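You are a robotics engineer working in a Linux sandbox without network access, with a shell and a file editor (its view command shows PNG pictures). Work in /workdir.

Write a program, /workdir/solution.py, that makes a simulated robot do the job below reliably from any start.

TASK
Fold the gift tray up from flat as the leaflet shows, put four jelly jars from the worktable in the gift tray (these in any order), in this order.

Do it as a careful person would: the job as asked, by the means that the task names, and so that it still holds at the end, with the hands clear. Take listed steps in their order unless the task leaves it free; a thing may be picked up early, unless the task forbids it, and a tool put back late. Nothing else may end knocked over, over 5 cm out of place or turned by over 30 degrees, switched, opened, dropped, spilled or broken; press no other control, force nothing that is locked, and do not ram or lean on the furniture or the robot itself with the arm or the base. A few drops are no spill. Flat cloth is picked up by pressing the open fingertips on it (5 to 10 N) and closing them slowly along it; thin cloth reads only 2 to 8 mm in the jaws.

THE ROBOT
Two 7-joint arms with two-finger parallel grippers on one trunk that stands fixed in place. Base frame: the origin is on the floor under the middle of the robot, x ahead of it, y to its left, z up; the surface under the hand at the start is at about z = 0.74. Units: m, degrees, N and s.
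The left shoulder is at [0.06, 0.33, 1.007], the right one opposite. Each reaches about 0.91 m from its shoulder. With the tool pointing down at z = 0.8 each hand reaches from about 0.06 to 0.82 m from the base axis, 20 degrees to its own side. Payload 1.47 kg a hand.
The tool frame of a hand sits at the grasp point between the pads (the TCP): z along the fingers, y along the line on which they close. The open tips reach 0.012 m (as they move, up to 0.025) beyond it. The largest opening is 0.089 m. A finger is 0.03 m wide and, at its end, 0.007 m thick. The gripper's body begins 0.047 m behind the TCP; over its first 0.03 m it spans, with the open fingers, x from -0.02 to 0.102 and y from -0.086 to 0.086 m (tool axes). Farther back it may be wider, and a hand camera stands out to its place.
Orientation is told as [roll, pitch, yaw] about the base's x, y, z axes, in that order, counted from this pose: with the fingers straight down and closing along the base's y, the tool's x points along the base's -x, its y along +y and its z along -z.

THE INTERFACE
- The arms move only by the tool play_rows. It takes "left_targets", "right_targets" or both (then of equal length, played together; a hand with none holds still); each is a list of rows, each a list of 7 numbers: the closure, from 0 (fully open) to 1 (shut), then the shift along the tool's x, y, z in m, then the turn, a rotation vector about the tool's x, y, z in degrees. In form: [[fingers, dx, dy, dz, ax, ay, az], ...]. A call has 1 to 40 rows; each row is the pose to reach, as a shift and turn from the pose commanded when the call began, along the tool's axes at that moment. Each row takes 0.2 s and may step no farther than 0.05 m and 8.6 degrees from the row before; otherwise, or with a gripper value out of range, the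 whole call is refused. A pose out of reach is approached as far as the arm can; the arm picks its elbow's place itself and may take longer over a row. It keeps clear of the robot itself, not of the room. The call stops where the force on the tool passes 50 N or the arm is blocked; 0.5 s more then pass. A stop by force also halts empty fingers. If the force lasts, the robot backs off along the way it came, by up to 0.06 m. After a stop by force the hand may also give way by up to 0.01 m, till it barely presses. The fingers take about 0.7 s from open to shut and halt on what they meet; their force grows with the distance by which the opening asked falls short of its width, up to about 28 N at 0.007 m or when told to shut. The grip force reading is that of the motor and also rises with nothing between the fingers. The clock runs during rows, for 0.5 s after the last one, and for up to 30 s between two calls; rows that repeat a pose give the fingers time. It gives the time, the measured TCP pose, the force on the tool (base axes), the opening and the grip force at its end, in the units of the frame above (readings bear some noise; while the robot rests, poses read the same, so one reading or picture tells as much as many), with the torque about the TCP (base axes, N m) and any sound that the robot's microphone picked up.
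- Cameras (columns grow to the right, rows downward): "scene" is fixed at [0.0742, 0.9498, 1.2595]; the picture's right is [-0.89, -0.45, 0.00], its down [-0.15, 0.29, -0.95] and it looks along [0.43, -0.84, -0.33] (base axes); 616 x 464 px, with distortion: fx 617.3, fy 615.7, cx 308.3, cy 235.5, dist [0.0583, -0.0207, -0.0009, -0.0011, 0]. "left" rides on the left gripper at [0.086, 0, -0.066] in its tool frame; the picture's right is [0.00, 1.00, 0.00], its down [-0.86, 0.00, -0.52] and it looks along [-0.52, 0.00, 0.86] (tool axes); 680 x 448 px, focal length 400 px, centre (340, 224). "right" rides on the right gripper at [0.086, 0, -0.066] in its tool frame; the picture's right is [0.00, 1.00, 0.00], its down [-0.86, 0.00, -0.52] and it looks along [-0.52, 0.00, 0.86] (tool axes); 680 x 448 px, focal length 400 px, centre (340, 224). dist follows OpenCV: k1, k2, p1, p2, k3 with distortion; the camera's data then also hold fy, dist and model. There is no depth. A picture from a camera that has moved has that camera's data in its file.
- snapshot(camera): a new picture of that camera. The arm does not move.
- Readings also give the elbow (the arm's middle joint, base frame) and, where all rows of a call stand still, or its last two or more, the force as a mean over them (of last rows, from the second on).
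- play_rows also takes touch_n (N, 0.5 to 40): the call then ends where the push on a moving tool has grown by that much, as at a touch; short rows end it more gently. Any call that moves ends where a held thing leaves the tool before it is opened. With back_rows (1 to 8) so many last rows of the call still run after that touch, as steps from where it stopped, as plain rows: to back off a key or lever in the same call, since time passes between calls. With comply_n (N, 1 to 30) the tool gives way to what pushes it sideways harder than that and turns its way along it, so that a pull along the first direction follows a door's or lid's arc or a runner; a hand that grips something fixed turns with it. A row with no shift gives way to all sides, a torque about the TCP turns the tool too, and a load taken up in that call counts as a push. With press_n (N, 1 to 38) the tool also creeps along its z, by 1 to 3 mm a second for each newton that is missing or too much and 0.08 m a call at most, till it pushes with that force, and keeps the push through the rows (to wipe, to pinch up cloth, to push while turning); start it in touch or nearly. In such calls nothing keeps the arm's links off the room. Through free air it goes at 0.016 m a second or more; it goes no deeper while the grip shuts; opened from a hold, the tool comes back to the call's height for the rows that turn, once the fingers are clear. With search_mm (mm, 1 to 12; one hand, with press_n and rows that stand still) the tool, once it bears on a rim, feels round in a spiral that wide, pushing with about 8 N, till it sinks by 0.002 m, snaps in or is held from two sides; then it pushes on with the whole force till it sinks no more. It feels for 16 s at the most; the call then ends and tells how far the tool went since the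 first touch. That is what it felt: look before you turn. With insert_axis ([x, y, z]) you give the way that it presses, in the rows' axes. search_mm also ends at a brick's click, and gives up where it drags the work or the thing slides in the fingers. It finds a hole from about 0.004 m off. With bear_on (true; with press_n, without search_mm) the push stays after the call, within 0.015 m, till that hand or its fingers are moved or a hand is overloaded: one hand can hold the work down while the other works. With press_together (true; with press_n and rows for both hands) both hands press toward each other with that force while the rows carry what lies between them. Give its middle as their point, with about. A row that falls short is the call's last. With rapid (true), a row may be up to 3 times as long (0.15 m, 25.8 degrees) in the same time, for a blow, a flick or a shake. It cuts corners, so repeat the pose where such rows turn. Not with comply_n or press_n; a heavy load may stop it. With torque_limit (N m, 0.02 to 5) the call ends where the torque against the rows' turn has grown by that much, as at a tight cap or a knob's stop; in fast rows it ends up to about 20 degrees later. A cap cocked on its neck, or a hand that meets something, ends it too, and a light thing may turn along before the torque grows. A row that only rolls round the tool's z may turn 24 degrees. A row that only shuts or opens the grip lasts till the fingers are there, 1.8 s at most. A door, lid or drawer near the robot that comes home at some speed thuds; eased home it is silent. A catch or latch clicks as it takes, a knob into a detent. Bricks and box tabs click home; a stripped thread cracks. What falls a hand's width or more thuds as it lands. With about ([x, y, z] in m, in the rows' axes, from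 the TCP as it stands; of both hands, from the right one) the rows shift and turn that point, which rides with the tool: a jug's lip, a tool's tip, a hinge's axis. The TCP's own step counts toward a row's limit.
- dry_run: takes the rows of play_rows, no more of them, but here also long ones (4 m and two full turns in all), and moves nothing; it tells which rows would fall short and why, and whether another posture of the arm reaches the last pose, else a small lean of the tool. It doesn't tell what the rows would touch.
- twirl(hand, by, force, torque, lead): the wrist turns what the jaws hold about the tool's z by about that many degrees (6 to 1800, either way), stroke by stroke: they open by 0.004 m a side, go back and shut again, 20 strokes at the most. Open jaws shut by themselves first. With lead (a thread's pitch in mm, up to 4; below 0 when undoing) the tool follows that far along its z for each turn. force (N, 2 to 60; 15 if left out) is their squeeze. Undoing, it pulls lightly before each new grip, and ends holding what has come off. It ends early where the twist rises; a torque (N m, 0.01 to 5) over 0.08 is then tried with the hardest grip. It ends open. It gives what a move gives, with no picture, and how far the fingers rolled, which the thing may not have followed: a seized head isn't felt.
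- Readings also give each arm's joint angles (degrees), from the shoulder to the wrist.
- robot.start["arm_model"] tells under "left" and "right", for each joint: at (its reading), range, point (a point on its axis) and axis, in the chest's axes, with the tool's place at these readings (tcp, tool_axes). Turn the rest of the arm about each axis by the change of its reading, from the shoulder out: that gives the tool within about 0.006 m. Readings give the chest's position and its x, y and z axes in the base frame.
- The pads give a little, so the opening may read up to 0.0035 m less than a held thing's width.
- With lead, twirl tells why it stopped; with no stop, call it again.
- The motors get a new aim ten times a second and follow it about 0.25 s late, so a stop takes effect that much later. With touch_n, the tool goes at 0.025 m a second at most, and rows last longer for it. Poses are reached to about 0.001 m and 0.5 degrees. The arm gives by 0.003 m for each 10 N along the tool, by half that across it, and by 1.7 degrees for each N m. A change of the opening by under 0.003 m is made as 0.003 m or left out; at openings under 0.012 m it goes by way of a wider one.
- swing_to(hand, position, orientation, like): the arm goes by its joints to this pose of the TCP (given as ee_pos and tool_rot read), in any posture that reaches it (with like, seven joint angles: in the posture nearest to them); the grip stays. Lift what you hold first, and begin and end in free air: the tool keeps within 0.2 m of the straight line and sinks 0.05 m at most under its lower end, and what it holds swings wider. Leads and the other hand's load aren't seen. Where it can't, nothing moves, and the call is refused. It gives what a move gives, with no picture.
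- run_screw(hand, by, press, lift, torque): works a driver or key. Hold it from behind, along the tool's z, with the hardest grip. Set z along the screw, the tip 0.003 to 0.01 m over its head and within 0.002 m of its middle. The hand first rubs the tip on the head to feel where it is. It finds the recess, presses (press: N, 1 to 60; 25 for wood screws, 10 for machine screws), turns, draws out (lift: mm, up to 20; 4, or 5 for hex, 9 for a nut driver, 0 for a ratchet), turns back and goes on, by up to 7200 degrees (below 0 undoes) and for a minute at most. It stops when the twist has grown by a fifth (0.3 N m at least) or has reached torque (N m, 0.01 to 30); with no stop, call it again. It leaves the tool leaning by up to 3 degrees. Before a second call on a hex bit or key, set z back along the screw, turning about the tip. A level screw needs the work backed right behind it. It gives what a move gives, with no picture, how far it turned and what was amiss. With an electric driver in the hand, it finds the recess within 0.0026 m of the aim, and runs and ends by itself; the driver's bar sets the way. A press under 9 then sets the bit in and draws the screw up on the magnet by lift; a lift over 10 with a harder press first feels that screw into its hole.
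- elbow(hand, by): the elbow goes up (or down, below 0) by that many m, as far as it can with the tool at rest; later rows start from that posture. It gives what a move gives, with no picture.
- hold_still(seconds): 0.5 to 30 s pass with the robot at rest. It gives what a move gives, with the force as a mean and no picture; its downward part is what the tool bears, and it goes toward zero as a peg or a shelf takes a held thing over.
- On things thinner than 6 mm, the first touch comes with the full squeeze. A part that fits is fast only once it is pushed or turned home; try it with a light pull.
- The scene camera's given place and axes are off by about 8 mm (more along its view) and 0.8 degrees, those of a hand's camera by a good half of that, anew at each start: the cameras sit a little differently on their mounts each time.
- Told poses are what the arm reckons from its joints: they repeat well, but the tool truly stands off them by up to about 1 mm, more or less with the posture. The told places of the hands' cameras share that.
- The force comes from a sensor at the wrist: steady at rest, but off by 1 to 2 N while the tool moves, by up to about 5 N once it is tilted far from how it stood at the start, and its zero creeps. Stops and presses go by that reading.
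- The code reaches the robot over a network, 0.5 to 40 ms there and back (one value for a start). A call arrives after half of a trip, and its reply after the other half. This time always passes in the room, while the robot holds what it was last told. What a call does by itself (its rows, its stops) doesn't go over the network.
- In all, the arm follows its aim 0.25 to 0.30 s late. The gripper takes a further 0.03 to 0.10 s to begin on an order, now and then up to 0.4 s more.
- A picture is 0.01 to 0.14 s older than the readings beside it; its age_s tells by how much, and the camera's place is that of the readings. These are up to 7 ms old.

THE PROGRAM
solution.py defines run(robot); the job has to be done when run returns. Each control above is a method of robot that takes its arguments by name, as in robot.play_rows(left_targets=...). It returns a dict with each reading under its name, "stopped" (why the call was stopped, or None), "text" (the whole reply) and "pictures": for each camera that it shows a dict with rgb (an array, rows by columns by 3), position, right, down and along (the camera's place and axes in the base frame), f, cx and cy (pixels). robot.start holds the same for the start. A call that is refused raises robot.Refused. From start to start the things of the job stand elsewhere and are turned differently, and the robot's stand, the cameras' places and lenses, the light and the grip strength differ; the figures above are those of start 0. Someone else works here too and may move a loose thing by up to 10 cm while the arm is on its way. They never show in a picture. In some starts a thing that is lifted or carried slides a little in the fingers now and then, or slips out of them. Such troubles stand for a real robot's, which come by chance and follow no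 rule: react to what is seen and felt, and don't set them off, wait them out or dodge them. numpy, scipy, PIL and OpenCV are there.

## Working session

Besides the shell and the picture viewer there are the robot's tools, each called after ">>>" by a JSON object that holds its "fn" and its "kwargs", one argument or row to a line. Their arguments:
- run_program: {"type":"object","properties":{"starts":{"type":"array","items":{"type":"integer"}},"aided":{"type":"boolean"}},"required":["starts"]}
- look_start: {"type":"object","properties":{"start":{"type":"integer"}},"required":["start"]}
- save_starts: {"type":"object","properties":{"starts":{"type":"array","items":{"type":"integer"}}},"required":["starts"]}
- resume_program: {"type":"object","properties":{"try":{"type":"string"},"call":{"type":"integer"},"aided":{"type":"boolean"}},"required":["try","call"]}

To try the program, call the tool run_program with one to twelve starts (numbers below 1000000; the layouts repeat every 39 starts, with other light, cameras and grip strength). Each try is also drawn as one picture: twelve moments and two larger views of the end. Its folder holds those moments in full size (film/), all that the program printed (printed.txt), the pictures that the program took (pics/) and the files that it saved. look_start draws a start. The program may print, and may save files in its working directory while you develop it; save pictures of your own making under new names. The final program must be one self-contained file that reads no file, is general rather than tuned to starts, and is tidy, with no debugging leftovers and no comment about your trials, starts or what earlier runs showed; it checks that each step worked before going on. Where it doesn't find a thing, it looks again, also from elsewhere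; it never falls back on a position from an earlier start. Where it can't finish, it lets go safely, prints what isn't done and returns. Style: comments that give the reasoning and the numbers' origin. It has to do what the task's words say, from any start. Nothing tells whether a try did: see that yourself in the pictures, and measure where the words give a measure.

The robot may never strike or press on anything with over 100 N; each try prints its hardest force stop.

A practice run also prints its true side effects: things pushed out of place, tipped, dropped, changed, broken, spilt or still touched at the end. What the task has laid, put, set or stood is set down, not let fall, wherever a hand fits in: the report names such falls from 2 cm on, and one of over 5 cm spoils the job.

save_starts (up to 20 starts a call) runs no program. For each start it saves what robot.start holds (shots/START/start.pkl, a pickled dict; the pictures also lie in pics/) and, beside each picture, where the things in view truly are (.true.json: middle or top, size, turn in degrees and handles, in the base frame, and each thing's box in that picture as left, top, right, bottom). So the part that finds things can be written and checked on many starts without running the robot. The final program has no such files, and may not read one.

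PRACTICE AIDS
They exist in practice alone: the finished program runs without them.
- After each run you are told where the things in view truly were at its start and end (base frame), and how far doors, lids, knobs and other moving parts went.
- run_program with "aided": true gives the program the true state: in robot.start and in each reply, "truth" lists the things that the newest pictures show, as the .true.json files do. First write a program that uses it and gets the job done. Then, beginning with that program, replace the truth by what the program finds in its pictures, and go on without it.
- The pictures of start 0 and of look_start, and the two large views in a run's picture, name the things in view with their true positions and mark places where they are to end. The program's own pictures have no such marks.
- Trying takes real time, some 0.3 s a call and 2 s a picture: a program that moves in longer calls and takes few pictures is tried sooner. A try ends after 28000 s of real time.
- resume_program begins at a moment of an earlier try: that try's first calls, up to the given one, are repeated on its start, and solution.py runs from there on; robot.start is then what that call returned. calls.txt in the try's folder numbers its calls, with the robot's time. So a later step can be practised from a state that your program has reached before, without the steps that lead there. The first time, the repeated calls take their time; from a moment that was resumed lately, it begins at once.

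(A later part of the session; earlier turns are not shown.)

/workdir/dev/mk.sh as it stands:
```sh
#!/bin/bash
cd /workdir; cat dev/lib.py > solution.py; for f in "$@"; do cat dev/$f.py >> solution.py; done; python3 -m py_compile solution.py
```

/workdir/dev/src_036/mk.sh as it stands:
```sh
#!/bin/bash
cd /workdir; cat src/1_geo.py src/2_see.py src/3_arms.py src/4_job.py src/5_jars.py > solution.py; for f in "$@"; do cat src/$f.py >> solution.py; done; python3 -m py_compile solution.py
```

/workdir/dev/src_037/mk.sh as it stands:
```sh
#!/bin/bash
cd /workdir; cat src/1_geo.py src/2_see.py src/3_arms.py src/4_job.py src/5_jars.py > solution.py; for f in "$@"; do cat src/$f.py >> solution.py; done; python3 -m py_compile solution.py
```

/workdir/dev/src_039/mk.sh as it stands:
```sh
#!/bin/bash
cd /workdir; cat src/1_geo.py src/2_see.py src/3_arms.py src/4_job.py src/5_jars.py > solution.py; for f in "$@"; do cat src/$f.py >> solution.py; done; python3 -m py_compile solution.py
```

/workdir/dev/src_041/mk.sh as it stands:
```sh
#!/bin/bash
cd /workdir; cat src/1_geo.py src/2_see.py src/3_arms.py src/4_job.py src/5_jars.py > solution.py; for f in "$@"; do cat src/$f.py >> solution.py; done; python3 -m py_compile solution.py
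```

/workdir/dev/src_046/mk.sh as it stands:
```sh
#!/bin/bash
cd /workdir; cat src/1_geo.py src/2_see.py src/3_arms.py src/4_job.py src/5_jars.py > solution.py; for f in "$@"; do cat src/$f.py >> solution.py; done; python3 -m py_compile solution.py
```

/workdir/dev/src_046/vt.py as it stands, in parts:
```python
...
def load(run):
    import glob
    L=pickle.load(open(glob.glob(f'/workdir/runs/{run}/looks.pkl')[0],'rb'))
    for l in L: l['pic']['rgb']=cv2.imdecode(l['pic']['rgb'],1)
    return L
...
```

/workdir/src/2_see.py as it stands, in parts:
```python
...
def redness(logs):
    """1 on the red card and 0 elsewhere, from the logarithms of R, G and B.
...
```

```bash
cd /workdir; cat > dev/o6.py <<'E'
exec(open('/workdir/src/vt.py').read())
import glob
rows=[]
for d in sorted(glob.glob('shots/*')):
    S=pickle.load(open(d+'/start.pkl','rb'))
    for c in ('left','right'):
        rgb=cv2.GaussianBlur(S['pictures'][c]['rgb'].astype('f4'),(0,0),.6); R,G,B=rgb.transpose(2,0,1)
        fing=np.median(np.r_[G[400:,110:140].ravel(),G[400:,540:570].ravel()])
        rows.append((round(float((G>=250).mean()),2),round(float(G.mean())),round(float(fing)),d[6:],c[0]))
for k in (0,1):
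    rows.sort(key=lambda r:-r[k]); print(rows[:14])
print(rows[-8:])
E
python3 dev/o6.py; python3 dev/s1.py
```

```text
[(0.42, 190, 88, '2037', 'r'), (0.16, 158, 66, '2026', 'l'), (0.07, 157, 58, '3035', 'r'), (0.05, 167, 52, '3021', 'r'), (0.04, 135, 54, '2038', 'r'), (0.04, 132, 46, '25', 'l'), (0.04, 152, 52, '27', 'r'), (0.04, 146, 54, '3048', 'r'), (0.04, 134, 50, '3065', 'l'), (0.03, 149, 53, '1', 'l'), (0.03, 143, 51, '19', 'r'), (0.03, 133, 49, '2008', 'l'), (0.03, 131, 53, '2020', 'r'), (0.03, 132, 47, '2046', 'l')]
[(0.42, 190, 88, '2037', 'r'), (0.05, 167, 52, '3021', 'r'), (0.16, 158, 66, '2026', 'l'), (0.07, 157, 58, '3035', 'r'), (0.04, 152, 52, '27', 'r'), (0.0, 151, 47, '25', 'r'), (0.03, 149, 53, '1', 'l'), (0.02, 149, 55, '3043', 'r'), (0.02, 148, 38, '17', 'r'), (0.04, 146, 54, '3048', 'r'), (0.02, 146, 51, '2025', 'r'), (0.02, 146, 48, '2057', 'r'), (0.01, 146, 47, '1016', 'r'), (0.0, 146, 45, '2041', 'r')]
[(0.0, 86, 36, '3064', 'l'), (0.0, 85, 35, '2033', 'l'), (0.0, 85, 28, '2045', 'l'), (0.0, 85, 27, '3071', 'l'), (0.0, 84, 33, '2006', 'l'), (0.0, 83, 32, '8', 'l'), (0.0, 82, 32, '3047', 'l'), (0.0, 80, 27, '2075', 'r')]
220 max err [ 9.   11.25  2.  ] rms [3.0618 3.0888 0.7181]
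pose [  0.486  -0.144 -39.   ] [ 0.639  0.195 34.   ]
left [ -91.6  -51.7  -98.1   92.   -50.9   63.4 -162.1] [131.1  31.1 103.6 129.5  31.9  94.3 160.1] [0.3652 0.0628 0.9724] [0.6108 0.3454 1.0832] [0.4 0.2 0.5]
  odd 54 15 [-67. -36.  60. 129.  32.  74. 158.] [0.4516, 0.2967, 0.9799]
  odd 2022 33 [-55. -28.  44. 126.  20.  75. 160.] [0.4416, 0.3454, 1.0201]
right [ -83.7  -46.8  -89.8   94.   -44.6   64.2 -166.3] [117.4  43.4 105.2 129.4  28.3  91.2 162.5] [ 0.365  -0.3783  0.9717] [ 0.5954 -0.045   1.0829] [0.3 0.2 0.3]
  odd 2023 34 [-64. -38.  49. 124.  28.  84. 155.] [0.4286, -0.3184, 1.0459]
  odd 2062 34 [-60. -16.  48. 122.  13.  70. 162.] [0.4783, -0.3783, 1.0022]
sat [(np.float64(0.4), 2010), (np.float64(0.41), 3030), (np.float64(0.42), 2004), (np.float64(0.43), 2008), (np.float64(0.44), 3048), (np.float64(0.45), 2009), (np.float64(0.45), 3015), (np.float64(0.52), 2026), (np.float64(0.53), 3021), (np.float64(0.63), 2037)]
dark [(np.float64(217.0), 2006), (np.float64(226.0), 8), (np.float64(237.0), 3064), (np.float64(242.0), 6), (np.float64(245.0), 3047), (np.float64(252.0), 3018)]
```

```bash
cd /workdir; grep -H -E "^  ! [0-9]+ (pick|set_in|lower|count_jars|survey)|^pick.*False" runs/0[3-4]*/log.txt | cut -c1-200 | head -30; ls runs | cut -c1-3 | uniq -c | tr '\n' ' '
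```

```text
runs/036_start33/log.txt:pick['right'] 313-318 t=862 ->False o0.0000
runs/037_start1/log.txt:pick['left'] 301-306 t=799 ->False o0.0000
runs/037_start17/log.txt:  ! 376 pick r [] in row 2 (right hand): the arm was blocked (forearm on somethi [-0.4, 0.2, 0.6]
runs/037_start17/log.txt:pick['right'] 372-376 t=946 ->False o0.0560
runs/037_start17/log.txt:  ! 391 pick r [] in row 2 (right hand): the arm was blocked; the commanded pose [-0.4, 0.3, 1.0]
runs/037_start17/log.txt:pick['right'] 387-391 t=971 ->False o0.0560
runs/037_start17/log.txt:  ! 407 pick r [] in row 2 (right hand): the arm was blocked (forearm on somethi [-0.5, 0.4, -0.1]
runs/037_start17/log.txt:pick['right'] 403-407 t=999 ->False o0.0560
runs/037_start17/log.txt:pick['left'] 435-440 t=1055 ->False o0.0000
runs/039_start46/log.txt:pick['left', -5, 28] 299-304 t=827 ->False o0.0000
runs/039_start57/log.txt:pick['right', -25, 40] 334-339 t=895 ->False o0.0000
runs/041_start64/log.txt:pick['left', 0, 28] 338-343 t=884 ->False o0.0000
runs/041_start68/log.txt:  ! 334 pick l [] in row 5 (left hand): the held thing left the tool; the comman [0.1, 0.3, 0.1]
runs/041_start68/log.txt:pick['left', -5, 28] 328-335 t=859 ->False o0.0000
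runs/046_start2023/log.txt:pick['right', -25, 40] 331-336 t=874 ->False o0.0000
runs/046_start2032/log.txt:pick['left', -5, 28] 314-319 t=824 ->False o0.0000
runs/046_start77/log.txt:pick['left', -5, 28] 343-348 t=874 ->False o0.0000
      1 003       1 004       1 005       1 006       1 007       1 008       1 009       1 010       1 011       1 012       1 013       1 014       1 015       1 016       1 017       1 018       1 019       1 020       1 021       1 022       1 023       1 024       1 025       1 026       1 027       1 028       1 029       1 030       1 031       1 032       1 033       6 034       1 035      12 036      12 037      12 039      12 041      12 046 
```

```bash
cd /workdir
src/mk.sh dbg
```

```text
(no output)
```

>>> {"fn": "run_program", "kwargs": {
  "starts": [2037,3021,3035,3048,3065,2038,2075,3064,3047,3071],
  "aided": true
}}

```text
start 2037: the program ran to its end; ended at 1147 s after 524 calls; force stops 0; side effects: none; picture: runs/051_start2037/film.png
truly, at the start (base frame, m): gift tray middle [0.609, -0.072, 0.741], turned 72.0 degrees; jelly jar middle [0.775, 0.102, 0.768], turned -65.0 degrees; gift tray inside top [0.605, -0.071, 0.743], turned 72.0 degrees; jelly jar middle [0.768, -0.074, 0.768], turned -75.0 degrees; jelly jar middle [0.778, -0.005, 0.768], turned -78.0 degrees; jelly jar middle [0.796, -0.202, 0.768], turned -92.0 degrees; gift tray left back ear middle [0.48, -0.172, 0.741], turned to 0.0 degrees (shut 90.0, open 0.0); gift tray right back ear middle [0.563, 0.084, 0.741], turned to 0.0 degrees (shut 90.0, open 0.0); gift tray left wall top middle [0.558, -0.229, 0.741], turned to 0.0 degrees (shut 90.0, open 0.0); gift tray left inner wall middle [0.549, -0.257, 0.741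], turned to 0.0 degrees (shut 90.0, open 0.0); gift tray left outer wall middle [0.567, -0.201, 0.741], turned to 0.0 degrees (shut 90.0, open 0.0); gift tray back wall middle [0.52, -0.044, 0.741], turned to 0.0 degrees (shut 90.0, open 0.0); gift tray right wall top middle [0.659, 0.085, 0.741], turned to 0.0 degrees (shut 90.0, open 0.0); gift tray right inner wall middle [0.668, 0.113, 0.741], turned to 0.0 degrees (shut 90.0, open 0.0); gift tray right outer wall middle [0.65, 0.056, 0.741], turned to 0.0 degrees (shut 90.0, open 0.0); gift tray left front ear middle [0.655, -0.228, 0.741], turned to 0.0 degrees (shut 90.0, open 0.0)
truly, at the end (base frame, m): gift tray middle [0.523, 0.011, 0.741], turned 89.0 degrees; jelly jar middle [0.555, 0.052, 0.771], turned -71.0 degrees; gift tray inside top [0.519, 0.011, 0.743], turned 89.0 degrees; jelly jar middle [0.553, -0.032, 0.771], turned -61.0 degrees; jelly jar middle [0.503, 0.053, 0.771], turned -75.0 degrees; jelly jar middle [0.796, -0.202, 0.768], turned -92.0 degrees; gift tray right wall top middle [0.524, 0.116, 0.794], turned to 93.1 degrees (shut 90.0, open 0.0); gift tray left wall top middle [0.521, -0.095, 0.794], turned to 93.3 degrees (shut 90.0, open 0.0); gift tray right outer wall middle [0.524, 0.119, 0.768], turned to 89.5 degrees (shut 90.0, open 0.0); gift tray left outer wall middle [0.521, -0.098, 0.768], turned to 89.5 degrees (shut 90.0, open 0.0); gift tray right inner wall middle [0.524, 0.112, 0.768], turned to 86.2 degrees (shut 90.0, open 0.0); gift tray left inner wall middle [0.521, -0.091, 0.768], turned to 85.9 degrees (shut 90.0, open 0.0); gift tray back wall middle [0.456, 0.012, 0.768], turned to 89.4 degrees (shut 90.0, open 0.0); gift tray front wall middle [0.589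, 0.01, 0.768], turned to 89.9 degrees (shut 90.0, open 0.0); chew tower leaflet middle [0.731, -0.52, 0.873], turned 90.0 degrees
truly, parts that move: gift tray left back ear turns from 90 (shut) to 0 (open) degrees: 0 at the start, -62.8 to 148.6 on the way, 89.6 at the end; gift tray right back ear turns from 90 (shut) to 0 (open) degrees: 0 at the start, -62.8 to 151.7 on the way, 89.6 at the end; gift tray left wall top turns from 90 (shut) to 0 (open) degrees: 0 at the start, 0 to 98.5 on the way, 93.3 at the end; gift tray left inner wall turns from 90 (shut) to 0 (open) degrees: 0 at the start, 0 to 108.8 on the way, 85.9 at the end; gift tray left outer wall turns from 90 (shut) to 0 (open) degrees: 0 at the start, 0 to 90.5 on the way, 89.5 at the end; gift tray back wall turns from 90 (shut) to 0 (open) degrees: 0 at the start, 0 to 155.9 on the way, 89.4 at the end; gift tray right wall top turns from 90 (shut) to 0 (open) degrees: 0 at the start, 0 to 98.6 on the way, 93.1 at the end; gift tray right inner wall turns from 90 (shut) to 0 (open) degrees: 0 at the start, 0 to 109.5 on the way, 86.2 at the end
Stopped: a jar can not be brought into the tray. Not done: put the jars in. Jars in the tray: 3 of 4.
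END 524 calls; odd: ['289 slide l [] in ']

start 3021: the program ran to its end; ended at 963 s after 397 calls; force stops 0; side effects: none; picture: runs/051_start3021/film.png
truly, at the start (base frame, m): gift tray middle [0.586, 0.089, 0.742], turned -129.0 degrees; jelly jar middle [0.778, 0.02, 0.768], turned -95.0 degrees; gift tray inside top [0.589, 0.086, 0.743], turned -129.0 degrees; jelly jar middle [0.772, 0.187, 0.768], turned -71.0 degrees; jelly jar middle [0.767, -0.117, 0.768], turned -114.0 degrees; jelly jar middle [0.784, 0.094, 0.768], turned -106.0 degrees; gift tray right back ear middle [0.573, -0.074, 0.741], turned to 0.0 degrees (shut 90.0, open 0.0); gift tray right inner wall middle [0.464, -0.062, 0.742], turned to 0.0 degrees (shut 90.0, open 0.0); gift tray right wall top middle [0.482, -0.039, 0.742], turned to -0.0 degrees (shut 90.0, open 0.0); chew tower leaflet middle [0.731, -0.42, 0.873], turned 90.0 degrees; gift tray right outer wall middle [0.501, -0.016, 0.742], turned to 0.0 degrees (shut 90.0, open 0.0); gift tray front wall middle [0.514, 0.147, 0.742], turned to -0.0 degrees (shut 90.0, open 0.0); gift tray right front ear middle [0.43, 0.042, 0.742], turned to 0.0 degrees (shut 90.0, open 0.0); gift tray left front ear middle [0.599, 0.251, 0.742], turned to 0.0 degrees (shut 90.0, open 0.0); gift tray back wall middle [0.658, 0.03, 0.741], turned to 0.0 degrees (shut 90.0, open 0.0); gift tray left outer wall middle [0.671, 0.193, 0.741], turned to -0.0 degrees (shut 90.0, open 0.0)
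truly, at the end (base frame, m): gift tray middle [0.522, 0.012, 0.741], turned -90.0 degrees; jelly jar middle [0.555, 0.056, 0.771], turned -88.0 degrees; gift tray inside top [0.526, 0.012, 0.743], turned -90.0 degrees; jelly jar middle [0.553, -0.032, 0.771], turned -66.0 degrees; jelly jar middle [0.503, 0.054, 0.771], turned -90.0 degrees; jelly jar middle [0.502, -0.03, 0.771], turned -102.0 degrees; gift tray left wall top middle [0.522, 0.117, 0.794], turned to 92.9 degrees (shut 90.0, open 0.0); gift tray right wall top middle [0.521, -0.094, 0.794], turned to 94.0 degrees (shut 90.0, open 0.0); gift tray left outer wall middle [0.522, 0.12, 0.768], turned to 89.5 degrees (shut 90.0, open 0.0); gift tray right outer wall middle [0.521, -0.097, 0.768], turned to 89.5 degrees (shut 90.0, open 0.0); gift tray left inner wall middle [0.522, 0.113, 0.768], turned to 86.3 degrees (shut 90.0, open 0.0); gift tray right inner wall middle [0.521, -0.09, 0.768], turned to 85.2 degrees (shut 90.0, open 0.0); gift tray right back ear middle [0.558, -0.094, 0.767], turned to 89.6 degrees (shut 90.0, open 0.0); chew tower leaflet middle [0.731, -0.42, 0.873], turned 90.0 degrees; gift tray front wall middle [0.455, 0.012, 0.768], turned to 89.5 degrees (shut 90.0, open 0.0); gift tray back wall middle [0.588, 0.011, 0.768], turned to 89.4 degrees (shut 90.0, open 0.0)
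truly, parts that move: gift tray right back ear turns from 90 (shut) to 0 (open) degrees: 0 at the start, -66.8 to 148.2 on the way, 89.6 at the end; gift tray right inner wall turns from 90 (shut) to 0 (open) degrees: 0 at the start, 0 to 99.3 on the way, 85.2 at the end; gift tray right wall top turns from 90 (shut) to 0 (open) degrees: -0 at the start, -0 to 99 on the way, 94 at the end; gift tray right outer wall turns from 90 (shut) to 0 (open) degrees: 0 at the start, 0 to 90.5 on the way, 89.5 at the end; gift tray front wall turns from 90 (shut) to 0 (open) degrees: -0 at the start, -0 to 157.4 on the way, 89.5 at the end; gift tray right front ear turns from 90 (shut) to 0 (open) degrees: 0 at the start, -67.5 to 148.6 on the way, 89.6 at the end; gift tray left front ear turns from 90 (shut) to 0 (open) degrees: 0 at the start, -67.5 to 149.3 on the way, 89.6 at the end; gift tray back wall turns from 90 (shut) to 0 (open) degrees: 0 at the start, 0 to 157.2 on the way, 89.4 at the end
END 397 calls; odd: []

start 3035: the program ran to its end; ended at 953 s after 400 calls; force stops 0; side effects: none; picture: runs/051_start3035/film.png
truly, at the start (base frame, m): gift tray middle [0.503, -0.05, 0.741], turned 71.0 degrees; jelly jar middle [0.73, -0.112, 0.768], turned -111.0 degrees; gift tray inside top [0.5, -0.049, 0.743], turned 71.0 degrees; jelly jar middle [0.7, 0.166, 0.768], turned -86.0 degrees; jelly jar middle [0.721, -0.037, 0.768], turned -108.0 degrees; jelly jar middle [0.751, 0.066, 0.768], turned -111.0 degrees; gift tray right inner wall middle [0.566, 0.133, 0.741], turned to 0.0 degrees (shut 90.0, open 0.0); gift tray left front ear middle [0.547, -0.207, 0.741], turned to 0.0 degrees (shut 90.0, open 0.0); gift tray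 right wall top middle [0.557, 0.106, 0.741], turned to 0.0 degrees (shut 90.0, open 0.0); chew tower leaflet middle [0.681, -0.47, 0.873], turned 90.0 degrees; gift tray left inner wall middle [0.44, -0.234, 0.741], turned to 0.0 degrees (shut 90.0, open 0.0); gift tray left wall top middle [0.45, -0.206, 0.741], turned to 0.0 degrees (shut 90.0, open 0.0); gift tray right outer wall middle [0.547, 0.077, 0.741], turned to 0.0 degrees (shut 90.0, open 0.0); gift tray left outer wall middle [0.46, -0.178, 0.741], turned to 0.0 degrees (shut 90.0, open 0.0); gift tray right back ear middle [0.46, 0.107, 0.741], turned to 0.0 degrees (shut 90.0, open 0.0); gift tray right front ear middle [0.634, 0.047, 0.741], turned to 0.0 degrees (shut 90.0, open 0.0)
truly, at the end (base frame, m): gift tray middle [0.475, 0.011, 0.741], turned 90.0 degrees; jelly jar middle [0.506, 0.053, 0.771], turned -81.0 degrees; gift tray inside top [0.471, 0.011, 0.743], turned 90.0 degrees; jelly jar middle [0.51, -0.033, 0.771], turned -110.0 degrees; jelly jar middle [0.455, 0.054, 0.771], turned -106.0 degrees; jelly jar middle [0.455, -0.031, 0.771], turned -106.0 degrees; gift tray left wall top middle [0.475, -0.094, 0.794], turned to 93.9 degrees (shut 90.0, open 0.0); gift tray right wall top middle [0.476, 0.116, 0.794], turned to 92.5 degrees (shut 90.0, open 0.0); gift tray right back ear middle [0.439, 0.116, 0.767], turned to 89.6 degrees (shut 90.0, open 0.0); gift tray left outer wall middle [0.475, -0.098, 0.768], turned to 89.5 degrees (shut 90.0, open 0.0); gift tray right outer wall middle [0.476, 0.119, 0.768], turned to 89.5 degrees (shut 90.0, open 0.0); gift tray left inner wall middle [0.475, -0.09, 0.768], turned to 85.3 degrees (shut 90.0, open 0.0); gift tray right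 inner wall middle [0.476, 0.112, 0.768], turned to 86.7 degrees (shut 90.0, open 0.0); gift tray left front ear middle [0.512, -0.094, 0.767], turned to 89.6 degrees (shut 90.0, open 0.0); gift tray right front ear middle [0.513, 0.116, 0.767], turned to 89.6 degrees (shut 90.0, open 0.0); chew tower leaflet middle [0.681, -0.47, 0.873], turned 90.0 degrees
truly, parts that move: gift tray right inner wall turns from 90 (shut) to 0 (open) degrees: 0 at the start, 0 to 109.4 on the way, 86.7 at the end; gift tray left front ear turns from 90 (shut) to 0 (open) degrees: 0 at the start, -77.1 to 149 on the way, 89.6 at the end; gift tray right wall top turns from 90 (shut) to 0 (open) degrees: 0 at the start, 0 to 98.6 on the way, 92.5 at the end; gift tray left inner wall turns from 90 (shut) to 0 (open) degrees: 0 at the start, 0 to 99.9 on the way, 85.3 at the end; gift tray left wall top turns from 90 (shut) to 0 (open) degrees: 0 at the start, 0 to 98.7 on the way, 93.9 at the end; gift tray right outer wall turns from 90 (shut) to 0 (open) degrees: 0 at the start, 0 to 90.5 on the way, 89.5 at the end; gift tray left outer wall turns from 90 (shut) to 0 (open) degrees: 0 at the start, 0 to 90.5 on the way, 89.5 at the end; gift tray right back ear turns from 90 (shut) to 0 (open) degrees: 0 at the start, -60.5 to 151 on the way, 89.6 at the end
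END 400 calls; odd: ['279 roll_end r [] ']

start 3048: the program ran to its end; ended at 930 s after 390 calls; force stops 0; side effects: none; picture: runs/051_start3048/film.png
truly, at the start (base frame, m): gift tray middle [0.598, 0.126, 0.741], turned -98.0 degrees; jelly jar middle [0.779, -0.034, 0.768], turned -93.0 degrees; gift tray inside top [0.602, 0.125, 0.743], turned -98.0 degrees; jelly jar middle [0.785, 0.178, 0.768], turned -87.0 degrees; jelly jar middle [0.785, 0.036, 0.768], turned -100.0 degrees; jelly jar middle [0.776, 0.107, 0.768], turned -95.0 degrees; gift tray front wall middle [0.505, 0.139, 0.741], turned to 0.0 degrees (shut 90.0, open 0.0); gift tray left front ear middle [0.526, 0.272, 0.741], turned to 0.0 degrees (shut 90.0, open 0.0); gift tray right inner wall middle [0.57, -0.066, 0.741], turned to 0.0 degrees (shut 90.0, open 0.0); gift tray right front ear middle [0.488, 0.006, 0.741], turned to 0.0 degrees (shut 90.0, open 0.0); gift tray left outer wall middle [0.617, 0.26, 0.741], turned to 0.0 degrees (shut 90.0, open 0.0); gift tray right wall top middle [0.574, -0.037, 0.741], turned to 0.0 degrees (shut 90.0, open 0.0); gift tray left wall top middle [0.621, 0.289, 0.741], turned to 0.0 degrees (shut 90.0, open 0.0); gift tray right outer wall middle [0.578, -0.008, 0.741], turned to 0.0 degrees (shut 90.0, open 0.0); gift tray left inner wall middle [0.625, 0.318, 0.741], turned to 0.0 degrees (shut 90.0, open 0.0); gift tray back wall middle [0.69, 0.113, 0.741], turned to 0.0 degrees (shut 90.0, open 0.0)
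truly, at the end (base frame, m): gift tray middle [0.522, 0.01, 0.741], turned -90.0 degrees; jelly jar middle [0.554, 0.052, 0.771], turned -95.0 degrees; gift tray inside top [0.526, 0.01, 0.743], turned -90.0 degrees; jelly jar middle [0.554, -0.032, 0.771], turned -88.0 degrees; jelly jar middle [0.503, 0.053, 0.771], turned -95.0 degrees; jelly jar middle [0.503, -0.033, 0.771], turned -81.0 degrees; gift tray right wall top middle [0.523, -0.095, 0.794], turned to 93.7 degrees (shut 90.0, open 0.0); gift tray left wall top middle [0.522, 0.115, 0.794], turned to 92.7 degrees (shut 90.0, open 0.0); gift tray right front ear middle [0.486, -0.095, 0.767], turned to 89.6 degrees (shut 90.0, open 0.0); gift tray right outer wall middle [0.523, -0.099, 0.768], turned to 89.5 degrees (shut 90.0, open 0.0); gift tray left outer wall middle [0.522, 0.118, 0.768], turned to 89.5 degrees (shut 90.0, open 0.0); gift tray right inner wall middle [0.523, -0.091, 0.768], turned to 85.5 degrees (shut 90.0, open 0.0); gift tray left inner wall middle [0.522, 0.111, 0.768], turned to 86.5 degrees (shut 90.0, open 0.0); gift tray right back ear middle [0.56, -0.095, 0.767], turned to 89.6 degrees (shut 90.0, open 0.0); chew tower leaflet middle [0.731, -0.42, 0.873], turned 90.0 degrees; gift tray front wall middle [0.456, 0.01, 0.768], turned to 89.4 degrees (shut 90.0, open 0.0)
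truly, parts that move: gift tray front wall turns from 90 (shut) to 0 (open) degrees: 0 at the start, 0 to 155.5 on the way, 89.4 at the end; gift tray left front ear turns from 90 (shut) to 0 (open) degrees: 0 at the start, -61.4 to 149.9 on the way, 89.6 at the end; gift tray right inner wall turns from 90 (shut) to 0 (open) degrees: 0 at the start, 0 to 100.7 on the way, 85.5 at the end; gift tray right front ear turns from 90 (shut) to 0 (open) degrees: 0 at the start, -61.4 to 147.7 on the way, 89.6 at the end; gift tray left outer wall turns from 90 (shut) to 0 (open) degrees: 0 at the start, 0 to 90.5 on the way, 89.5 at the end; gift tray right wall top turns from 90 (shut) to 0 (open) degrees: 0 at the start, 0 to 99.3 on the way, 93.7 at the end; gift tray left wall top turns from 90 (shut) to 0 (open) degrees: 0 at the start, 0 to 98.6 on the way, 92.7 at the end; gift tray right outer wall turns from 90 (shut) to 0 (open) degrees: 0 at the start, 0 to 90.5 on the way, 89.5 at the end
END 390 calls; odd: ['290 roll_end r [] ']

start 3065: the program ran to its end; ended at 914 s after 377 calls; force stops 0; side effects: none; picture: runs/051_start3065/film.png
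truly, at the start (base frame, m): gift tray middle [0.518, -0.026, 0.741], turned -68.0 degrees; jelly jar middle [0.758, 0.108, 0.768], turned -97.0 degrees; gift tray inside top [0.522, -0.025, 0.743], turned -68.0 degrees; jelly jar middle [0.734, 0.004, 0.768], turned -116.0 degrees; jelly jar middle [0.743, -0.168, 0.768], turned -73.0 degrees; jelly jar middle [0.755, -0.088, 0.768], turned -110.0 degrees; gift tray left inner wall middle [0.445, 0.154, 0.741], turned to 0.0 degrees (shut 90.0, open 0.0); gift tray left wall top middle [0.456, 0.127, 0.741], turned to 0.0 degrees (shut 90.0, open 0.0); gift tray left outer wall middle [0.467, 0.099, 0.741], turned to 0.0 degrees (shut 90.0, open 0.0); gift tray left front ear middle [0.382, 0.064, 0.741], turned to 0.0 degrees (shut 90.0, open 0.0); gift tray right inner wall middle [0.591, -0.206, 0.741], turned to 0.0 degrees (shut 90.0, open 0.0); gift tray right front ear middle [0.483, -0.185, 0.741], turned to 0.0 degrees (shut 90.0, open 0.0); gift tray left back ear middle [0.552, 0.133, 0.741], turned to 0.0 degrees (shut 90.0, open 0.0); gift tray right wall top middle [0.58, -0.179, 0.741], turned to 0.0 degrees (shut 90.0, open 0.0); gift tray right outer wall middle [0.568, -0.151, 0.741], turned to 0.0 degrees (shut 90.0, open 0.0); chew tower leaflet middle [0.681, -0.52, 0.873], turned 90.0 degrees
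truly, at the end (base frame, m): gift tray middle [0.474, 0.011, 0.741], turned -90.0 degrees; jelly jar middle [0.506, 0.052, 0.771], turned -111.0 degrees; gift tray inside top [0.478, 0.011, 0.743], turned -90.0 degrees; jelly jar middle [0.505, -0.032, 0.771], turned -47.0 degrees; jelly jar middle [0.455, 0.052, 0.771], turned -105.0 degrees; jelly jar middle [0.455, -0.032, 0.771], turned -92.0 degrees; gift tray left wall top middle [0.474, 0.116, 0.794], turned to 92.6 degrees (shut 90.0, open 0.0); gift tray right wall top middle [0.475, -0.094, 0.794], turned to 92.6 degrees (shut 90.0, open 0.0); gift tray left front ear middle [0.437, 0.116, 0.767], turned to 89.6 degrees (shut 90.0, open 0.0); gift tray left outer wall middle [0.474, 0.12, 0.768], turned to 89.5 degrees (shut 90.0, open 0.0); gift tray right outer wall middle [0.475, -0.097, 0.768], turned to 89.5 degrees (shut 90.0, open 0.0); gift tray left inner wall middle [0.474, 0.113, 0.768], turned to 86.6 degrees (shut 90.0, open 0.0); gift tray right inner wall middle [0.475, -0.09, 0.768], turned to 86.7 degrees (shut 90.0, open 0.0); gift tray left back ear middle [0.511, 0.116, 0.767], turned to 89.6 degrees (shut 90.0, open 0.0); gift tray right back ear middle [0.512, -0.094, 0.767], turned to 89.6 degrees (shut 90.0, open 0.0); gift tray front wall middle [0.408, 0.011, 0.768], turned to 89.5 degrees (shut 90.0, open 0.0)
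truly, parts that move: gift tray left inner wall turns from 90 (shut) to 0 (open) degrees: 0 at the start, 0 to 108.7 on the way, 86.6 at the end; gift tray left wall top turns from 90 (shut) to 0 (open) degrees: 0 at the start, 0 to 98.9 on the way, 92.6 at the end; gift tray left outer wall turns from 90 (shut) to 0 (open) degrees: 0 at the start, 0 to 90.5 on the way, 89.5 at the end; gift tray left front ear turns from 90 (shut) to 0 (open) degrees: 0 at the start, -69.4 to 150.4 on the way, 89.6 at the end; gift tray right inner wall turns from 90 (shut) to 0 (open) degrees: 0 at the start, 0 to 109.2 on the way, 86.7 at the end; gift tray right front ear turns from 90 (shut) to 0 (open) degrees: 0 at the start, -69.4 to 145.7 on the way, 89.6 at the end; gift tray left back ear turns from 90 (shut) to 0 (open) degrees: 0 at the start, -69.4 to 150.8 on the way, 89.6 at the end; gift tray right wall top turns from 90 (shut) to 0 (open) degrees: 0 at the start, 0 to 98.6 on the way, 92.6 at the end
END 377 calls; odd: []

start 2038: the program ran to its end; ended at 947 s after 388 calls; force stops 0; side effects: none; picture: runs/051_start2038/film.png
truly, at the start (base frame, m): gift tray middle [0.584, 0.062, 0.741], turned -77.0 degrees; jelly jar middle [0.822, 0.229, 0.768], turned -97.0 degrees; gift tray inside top [0.588, 0.063, 0.743], turned -77.0 degrees; jelly jar middle [0.785, 0.136, 0.768], turned -69.0 degrees; jelly jar middle [0.774, -0.049, 0.768], turned -114.0 degrees; jelly jar middle [0.842, 0.064, 0.768], turned -77.0 degrees; gift tray left front ear middle [0.463, 0.171, 0.741], turned to 0.0 degrees (shut 90.0, open 0.0); gift tray left inner wall middle [0.539, 0.251, 0.741], turned to 0.0 degrees (shut 90.0, open 0.0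); gift tray left wall top middle [0.545, 0.222, 0.741], turned to 0.0 degrees (shut 90.0, open 0.0); gift tray left outer wall middle [0.552, 0.193, 0.741], turned to 0.0 degrees (shut 90.0, open 0.0); gift tray left back ear middle [0.642, 0.214, 0.741], turned to 0.0 degrees (shut 90.0, open 0.0); gift tray front wall middle [0.493, 0.04, 0.741], turned to 0.0 degrees (shut 90.0, open 0.0); gift tray right front ear middle [0.526, -0.09, 0.741], turned to 0.0 degrees (shut 90.0, open 0.0); gift tray back wall middle [0.675, 0.084, 0.741], turned to 0.0 degrees (shut 90.0, open 0.0); gift tray right outer wall middle [0.615, -0.069, 0.741], turned to 0.0 degrees (shut 90.0, open 0.0); gift tray right wall top middle [0.622, -0.098, 0.741], turned to 0.0 degrees (shut 90.0, open 0.0)
truly, at the end (base frame, m): gift tray middle [0.525, 0.013, 0.741], turned -91.0 degrees; jelly jar middle [0.557, 0.055, 0.771], turned -110.0 degrees; gift tray inside top [0.529, 0.013, 0.743], turned -91.0 degrees; jelly jar middle [0.557, -0.031, 0.771], turned -65.0 degrees; jelly jar middle [0.506, 0.057, 0.771], turned -94.0 degrees; jelly jar middle [0.504, -0.029, 0.771], turned -80.0 degrees; gift tray left wall top middle [0.526, 0.118, 0.794], turned to 94.0 degrees (shut 90.0, open 0.0); gift tray right wall top middle [0.524, -0.092, 0.794], turned to 93.1 degrees (shut 90.0, open 0.0); gift tray left front ear middle [0.489, 0.118, 0.767], turned to 89.6 degrees (shut 90.0, open 0.0); gift tray left outer wall middle [0.526, 0.121, 0.768], turned to 89.5 degrees (shut 90.0, open 0.0); gift tray right front ear middle [0.487, -0.092, 0.767], turned to 89.6 degrees (shut 90.0, open 0.0); gift tray right outer wall middle [0.524, -0.096, 0.768], turned to 89.5 degrees (shut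 90.0, open 0.0); gift tray left inner wall middle [0.526, 0.114, 0.768], turned to 85.2 degrees (shut 90.0, open 0.0); gift tray right inner wall middle [0.524, -0.089, 0.768], turned to 86.1 degrees (shut 90.0, open 0.0); chew tower leaflet middle [0.731, -0.37, 0.873], turned 90.0 degrees; gift tray front wall middle [0.458, 0.014, 0.768], turned to 89.4 degrees (shut 90.0, open 0.0)
truly, parts that move: gift tray left front ear turns from 90 (shut) to 0 (open) degrees: 0 at the start, -60.7 to 150.8 on the way, 89.6 at the end; gift tray left inner wall turns from 90 (shut) to 0 (open) degrees: 0 at the start, 0 to 100.3 on the way, 85.2 at the end; gift tray left wall top turns from 90 (shut) to 0 (open) degrees: 0 at the start, 0 to 98.6 on the way, 94 at the end; gift tray left outer wall turns from 90 (shut) to 0 (open) degrees: 0 at the start, 0 to 90.5 on the way, 89.5 at the end; gift tray left back ear turns from 90 (shut) to 0 (open) degrees: 0 at the start, -76.8 to 148.1 on the way, 89.6 at the end; gift tray front wall turns from 90 (shut) to 0 (open) degrees: 0 at the start, 0 to 155.3 on the way, 89.4 at the end; gift tray right front ear turns from 90 (shut) to 0 (open) degrees: 0 at the start, -60.7 to 148.6 on the way, 89.6 at the end; gift tray back wall turns from 90 (shut) to 0 (open) degrees: 0 at the start, 0 to 160.3 on the way, 89.7 at the end
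END 388 calls; odd: ['360 pick l [] in r']

start 2075: the program ran to its end; ended at 901 s after 368 calls; force stops 0; side effects: none; picture: runs/051_start2075/film.png
truly, at the start (base frame, m): gift tray middle [0.603, -0.084, 0.741], turned -96.0 degrees; jelly jar middle [0.784, 0.019, 0.768], turned -112.0 degrees; gift tray inside top [0.607, -0.085, 0.743], turned -96.0 degrees; jelly jar middle [0.807, 0.089, 0.768], turned -77.0 degrees; jelly jar middle [0.834, -0.05, 0.768], turned -90.0 degrees; jelly jar middle [0.788, -0.136, 0.768], turned -86.0 degrees; gift tray left front ear middle [0.526, 0.059, 0.741], turned to 0.0 degrees (shut 90.0, open 0.0); gift tray left inner wall middle [0.624, 0.109, 0.741], turned to 0.0 degrees (shut 90.0, open 0.0); gift tray right front ear middle [0.498, -0.208, 0.741], turned to 0.0 degrees (shut 90.0, open 0.0); gift tray left wall top middle [0.621, 0.08, 0.741], turned to 0.0 degrees (shut 90.0, open 0.0); gift tray left outer wall middle [0.618, 0.05, 0.741], turned to 0.0 degrees (shut 90.0, open 0.0); gift tray front wall middle [0.511, -0.074, 0.741], turned to 0.0 degrees (shut 90.0, open 0.0); gift tray right wall top middle [0.586, -0.248, 0.741], turned to 0.0 degrees (shut 90.0, open 0.0); gift tray right outer wall middle [0.589, -0.218, 0.741], turned to 0.0 degrees (shut 90.0, open 0.0); gift tray right inner wall middle [0.583, -0.277, 0.741], turned to 0.0 degrees (shut 90.0, open 0.0); gift tray left back ear middle [0.709, 0.04, 0.741], turned to 0.0 degrees (shut 90.0, open 0.0)
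truly, at the end (base frame, m): gift tray middle [0.523, 0.012, 0.741], turned -90.0 degrees; jelly jar middle [0.554, 0.053, 0.771], turned -96.0 degrees; gift tray inside top [0.527, 0.012, 0.743], turned -90.0 degrees; jelly jar middle [0.555, -0.029, 0.771], turned -62.0 degrees; jelly jar middle [0.503, 0.054, 0.771], turned -73.0 degrees; jelly jar middle [0.504, -0.03, 0.771], turned -74.0 degrees; gift tray left wall top middle [0.523, 0.117, 0.794], turned to 92.9 degrees (shut 90.0, open 0.0); gift tray right wall top middle [0.524, -0.093, 0.794], turned to 92.9 degrees (shut 90.0, open 0.0); gift tray left front ear middle [0.486, 0.117, 0.767], turned to 89.6 degrees (shut 90.0, open 0.0); gift tray left outer wall middle [0.523, 0.121, 0.768], turned to 89.5 degrees (shut 90.0, open 0.0); gift tray right outer wall middle [0.524, -0.096, 0.768], turned to 89.5 degrees (shut 90.0, open 0.0); gift tray left inner wall middle [0.523, 0.114, 0.768], turned to 86.3 degrees (shut 90.0, open 0.0); gift tray right inner wall middle [0.524, -0.089, 0.768], turned to 86.3 degrees (shut 90.0, open 0.0); gift tray left back ear middle [0.56, 0.118, 0.767], turned to 89.6 degrees (shut 90.0, open 0.0); gift tray right back ear middle [0.561, -0.093, 0.767], turned to 89.6 degrees (shut 90.0, open 0.0); gift tray front wall middle [0.457, 0.012, 0.768], turned to 89.6 degrees (shut 90.0, open 0.0)
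truly, parts that move: gift tray left front ear turns from 90 (shut) to 0 (open) degrees: 0 at the start, -65.9 to 150.8 on the way, 89.6 at the end; gift tray left inner wall turns from 90 (shut) to 0 (open) degrees: 0 at the start, 0 to 108.8 on the way, 86.3 at the end; gift tray right front ear turns from 90 (shut) to 0 (open) degrees: 0 at the start, -65.9 to 146.4 on the way, 89.6 at the end; gift tray left wall top turns from 90 (shut) to 0 (open) degrees: 0 at the start, 0 to 98.6 on the way, 92.9 at the end; gift tray left outer wall turns from 90 (shut) to 0 (open) degrees: 0 at the start, 0 to 90.5 on the way, 89.5 at the end; gift tray front wall turns from 90 (shut) to 0 (open) degrees: 0 at the start, 0 to 156.9 on the way, 89.6 at the end; gift tray right wall top turns from 90 (shut) to 0 (open) degrees: 0 at the start, 0 to 98.5 on the way, 92.9 at the end; gift tray right outer wall turns from 90 (shut) to 0 (open) degrees: 0 at the start, 0 to 90.5 on the way, 89.5 at the end
END 368 calls; odd: []

start 3064: the program ran to its end; ended at 899 s after 369 calls; force stops 0; side effects: none; picture: runs/051_start3064/film.png
truly, at the start (base frame, m): gift tray middle [0.608, 0.064, 0.741], turned -82.0 degrees; jelly jar middle [0.821, 0.035, 0.768], turned -117.0 degrees; gift tray inside top [0.612, 0.065, 0.743], turned -82.0 degrees; jelly jar middle [0.77, -0.11, 0.768], turned -132.0 degrees; jelly jar middle [0.754, 0.142, 0.768], turned -98.0 degrees; jelly jar middle [0.828, -0.035, 0.768], turned -88.0 degrees; gift tray right front ear middle [0.536, -0.082, 0.741], turned to 0.0 degrees (shut 90.0, open 0.0); gift tray left front ear middle [0.498, 0.184, 0.741], turned to 0.0 degrees (shut 90.0, open 0.0); gift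 tray right inner wall middle [0.635, -0.128, 0.741], turned to 0.0 degrees (shut 90.0, open 0.0); gift tray left inner wall middle [0.581, 0.257, 0.741], turned to 0.0 degrees (shut 90.0, open 0.0); gift tray right wall top middle [0.631, -0.099, 0.741], turned to 0.0 degrees (shut 90.0, open 0.0); gift tray left wall top middle [0.585, 0.227, 0.741], turned to 0.0 degrees (shut 90.0, open 0.0); gift tray left outer wall middle [0.589, 0.198, 0.741], turned to 0.0 degrees (shut 90.0, open 0.0); gift tray right outer wall middle [0.627, -0.069, 0.741], turned to 0.0 degrees (shut 90.0, open 0.0); gift tray front wall middle [0.516, 0.051, 0.741], turned to 0.0 degrees (shut 90.0, open 0.0); gift tray left back ear middle [0.68, 0.21, 0.741], turned to 0.0 degrees (shut 90.0, open 0.0)
truly, at the end (base frame, m): gift tray middle [0.526, 0.011, 0.741], turned -89.0 degrees; jelly jar middle [0.557, 0.055, 0.771], turned -93.0 degrees; gift tray inside top [0.53, 0.011, 0.743], turned -89.0 degrees; jelly jar middle [0.56, -0.03, 0.771], turned -105.0 degrees; jelly jar middle [0.507, 0.052, 0.771], turned -72.0 degrees; jelly jar middle [0.508, -0.034, 0.771], turned -73.0 degrees; gift tray left wall top middle [0.525, 0.116, 0.794], turned to 92.6 degrees (shut 90.0, open 0.0); gift tray right wall top middle [0.528, -0.094, 0.794], turned to 92.9 degrees (shut 90.0, open 0.0); gift tray left outer wall middle [0.525, 0.119, 0.768], turned to 89.5 degrees (shut 90.0, open 0.0); gift tray right outer wall middle [0.528, -0.098, 0.768], turned to 89.5 degrees (shut 90.0, open 0.0); gift tray left inner wall middle [0.525, 0.112, 0.768], turned to 86.6 degrees (shut 90.0, open 0.0); gift tray right inner wall middle [0.528, -0.09, 0.768], turned to 86.3 degrees (shut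 90.0, open 0.0); gift tray left back ear middle [0.562, 0.117, 0.767], turned to 89.6 degrees (shut 90.0, open 0.0); gift tray right back ear middle [0.565, -0.094, 0.767], turned to 89.6 degrees (shut 90.0, open 0.0); chew tower leaflet middle [0.731, -0.47, 0.873], turned 90.0 degrees; gift tray front wall middle [0.459, 0.01, 0.768], turned to 89.4 degrees (shut 90.0, open 0.0)
truly, parts that move: gift tray right front ear turns from 90 (shut) to 0 (open) degrees: 0 at the start, -63.8 to 149.7 on the way, 89.6 at the end; gift tray left front ear turns from 90 (shut) to 0 (open) degrees: 0 at the start, -63.8 to 150.5 on the way, 89.6 at the end; gift tray right inner wall turns from 90 (shut) to 0 (open) degrees: 0 at the start, 0 to 109.5 on the way, 86.3 at the end; gift tray left inner wall turns from 90 (shut) to 0 (open) degrees: 0 at the start, 0 to 109.1 on the way, 86.6 at the end; gift tray right wall top turns from 90 (shut) to 0 (open) degrees: 0 at the start, 0 to 99.2 on the way, 92.9 at the end; gift tray left wall top turns from 90 (shut) to 0 (open) degrees: 0 at the start, 0 to 98.5 on the way, 92.6 at the end; gift tray left outer wall turns from 90 (shut) to 0 (open) degrees: 0 at the start, 0 to 90.5 on the way, 89.5 at the end; gift tray right outer wall turns from 90 (shut) to 0 (open) degrees: 0 at the start, 0 to 90.5 on the way, 89.5 at the end
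END 369 calls; odd: ['214 roll_end l [] ']

start 3047: the program ran to its end; ended at 931 s after 395 calls; force stops 0; side effects: none; picture: runs/051_start3047/film.png
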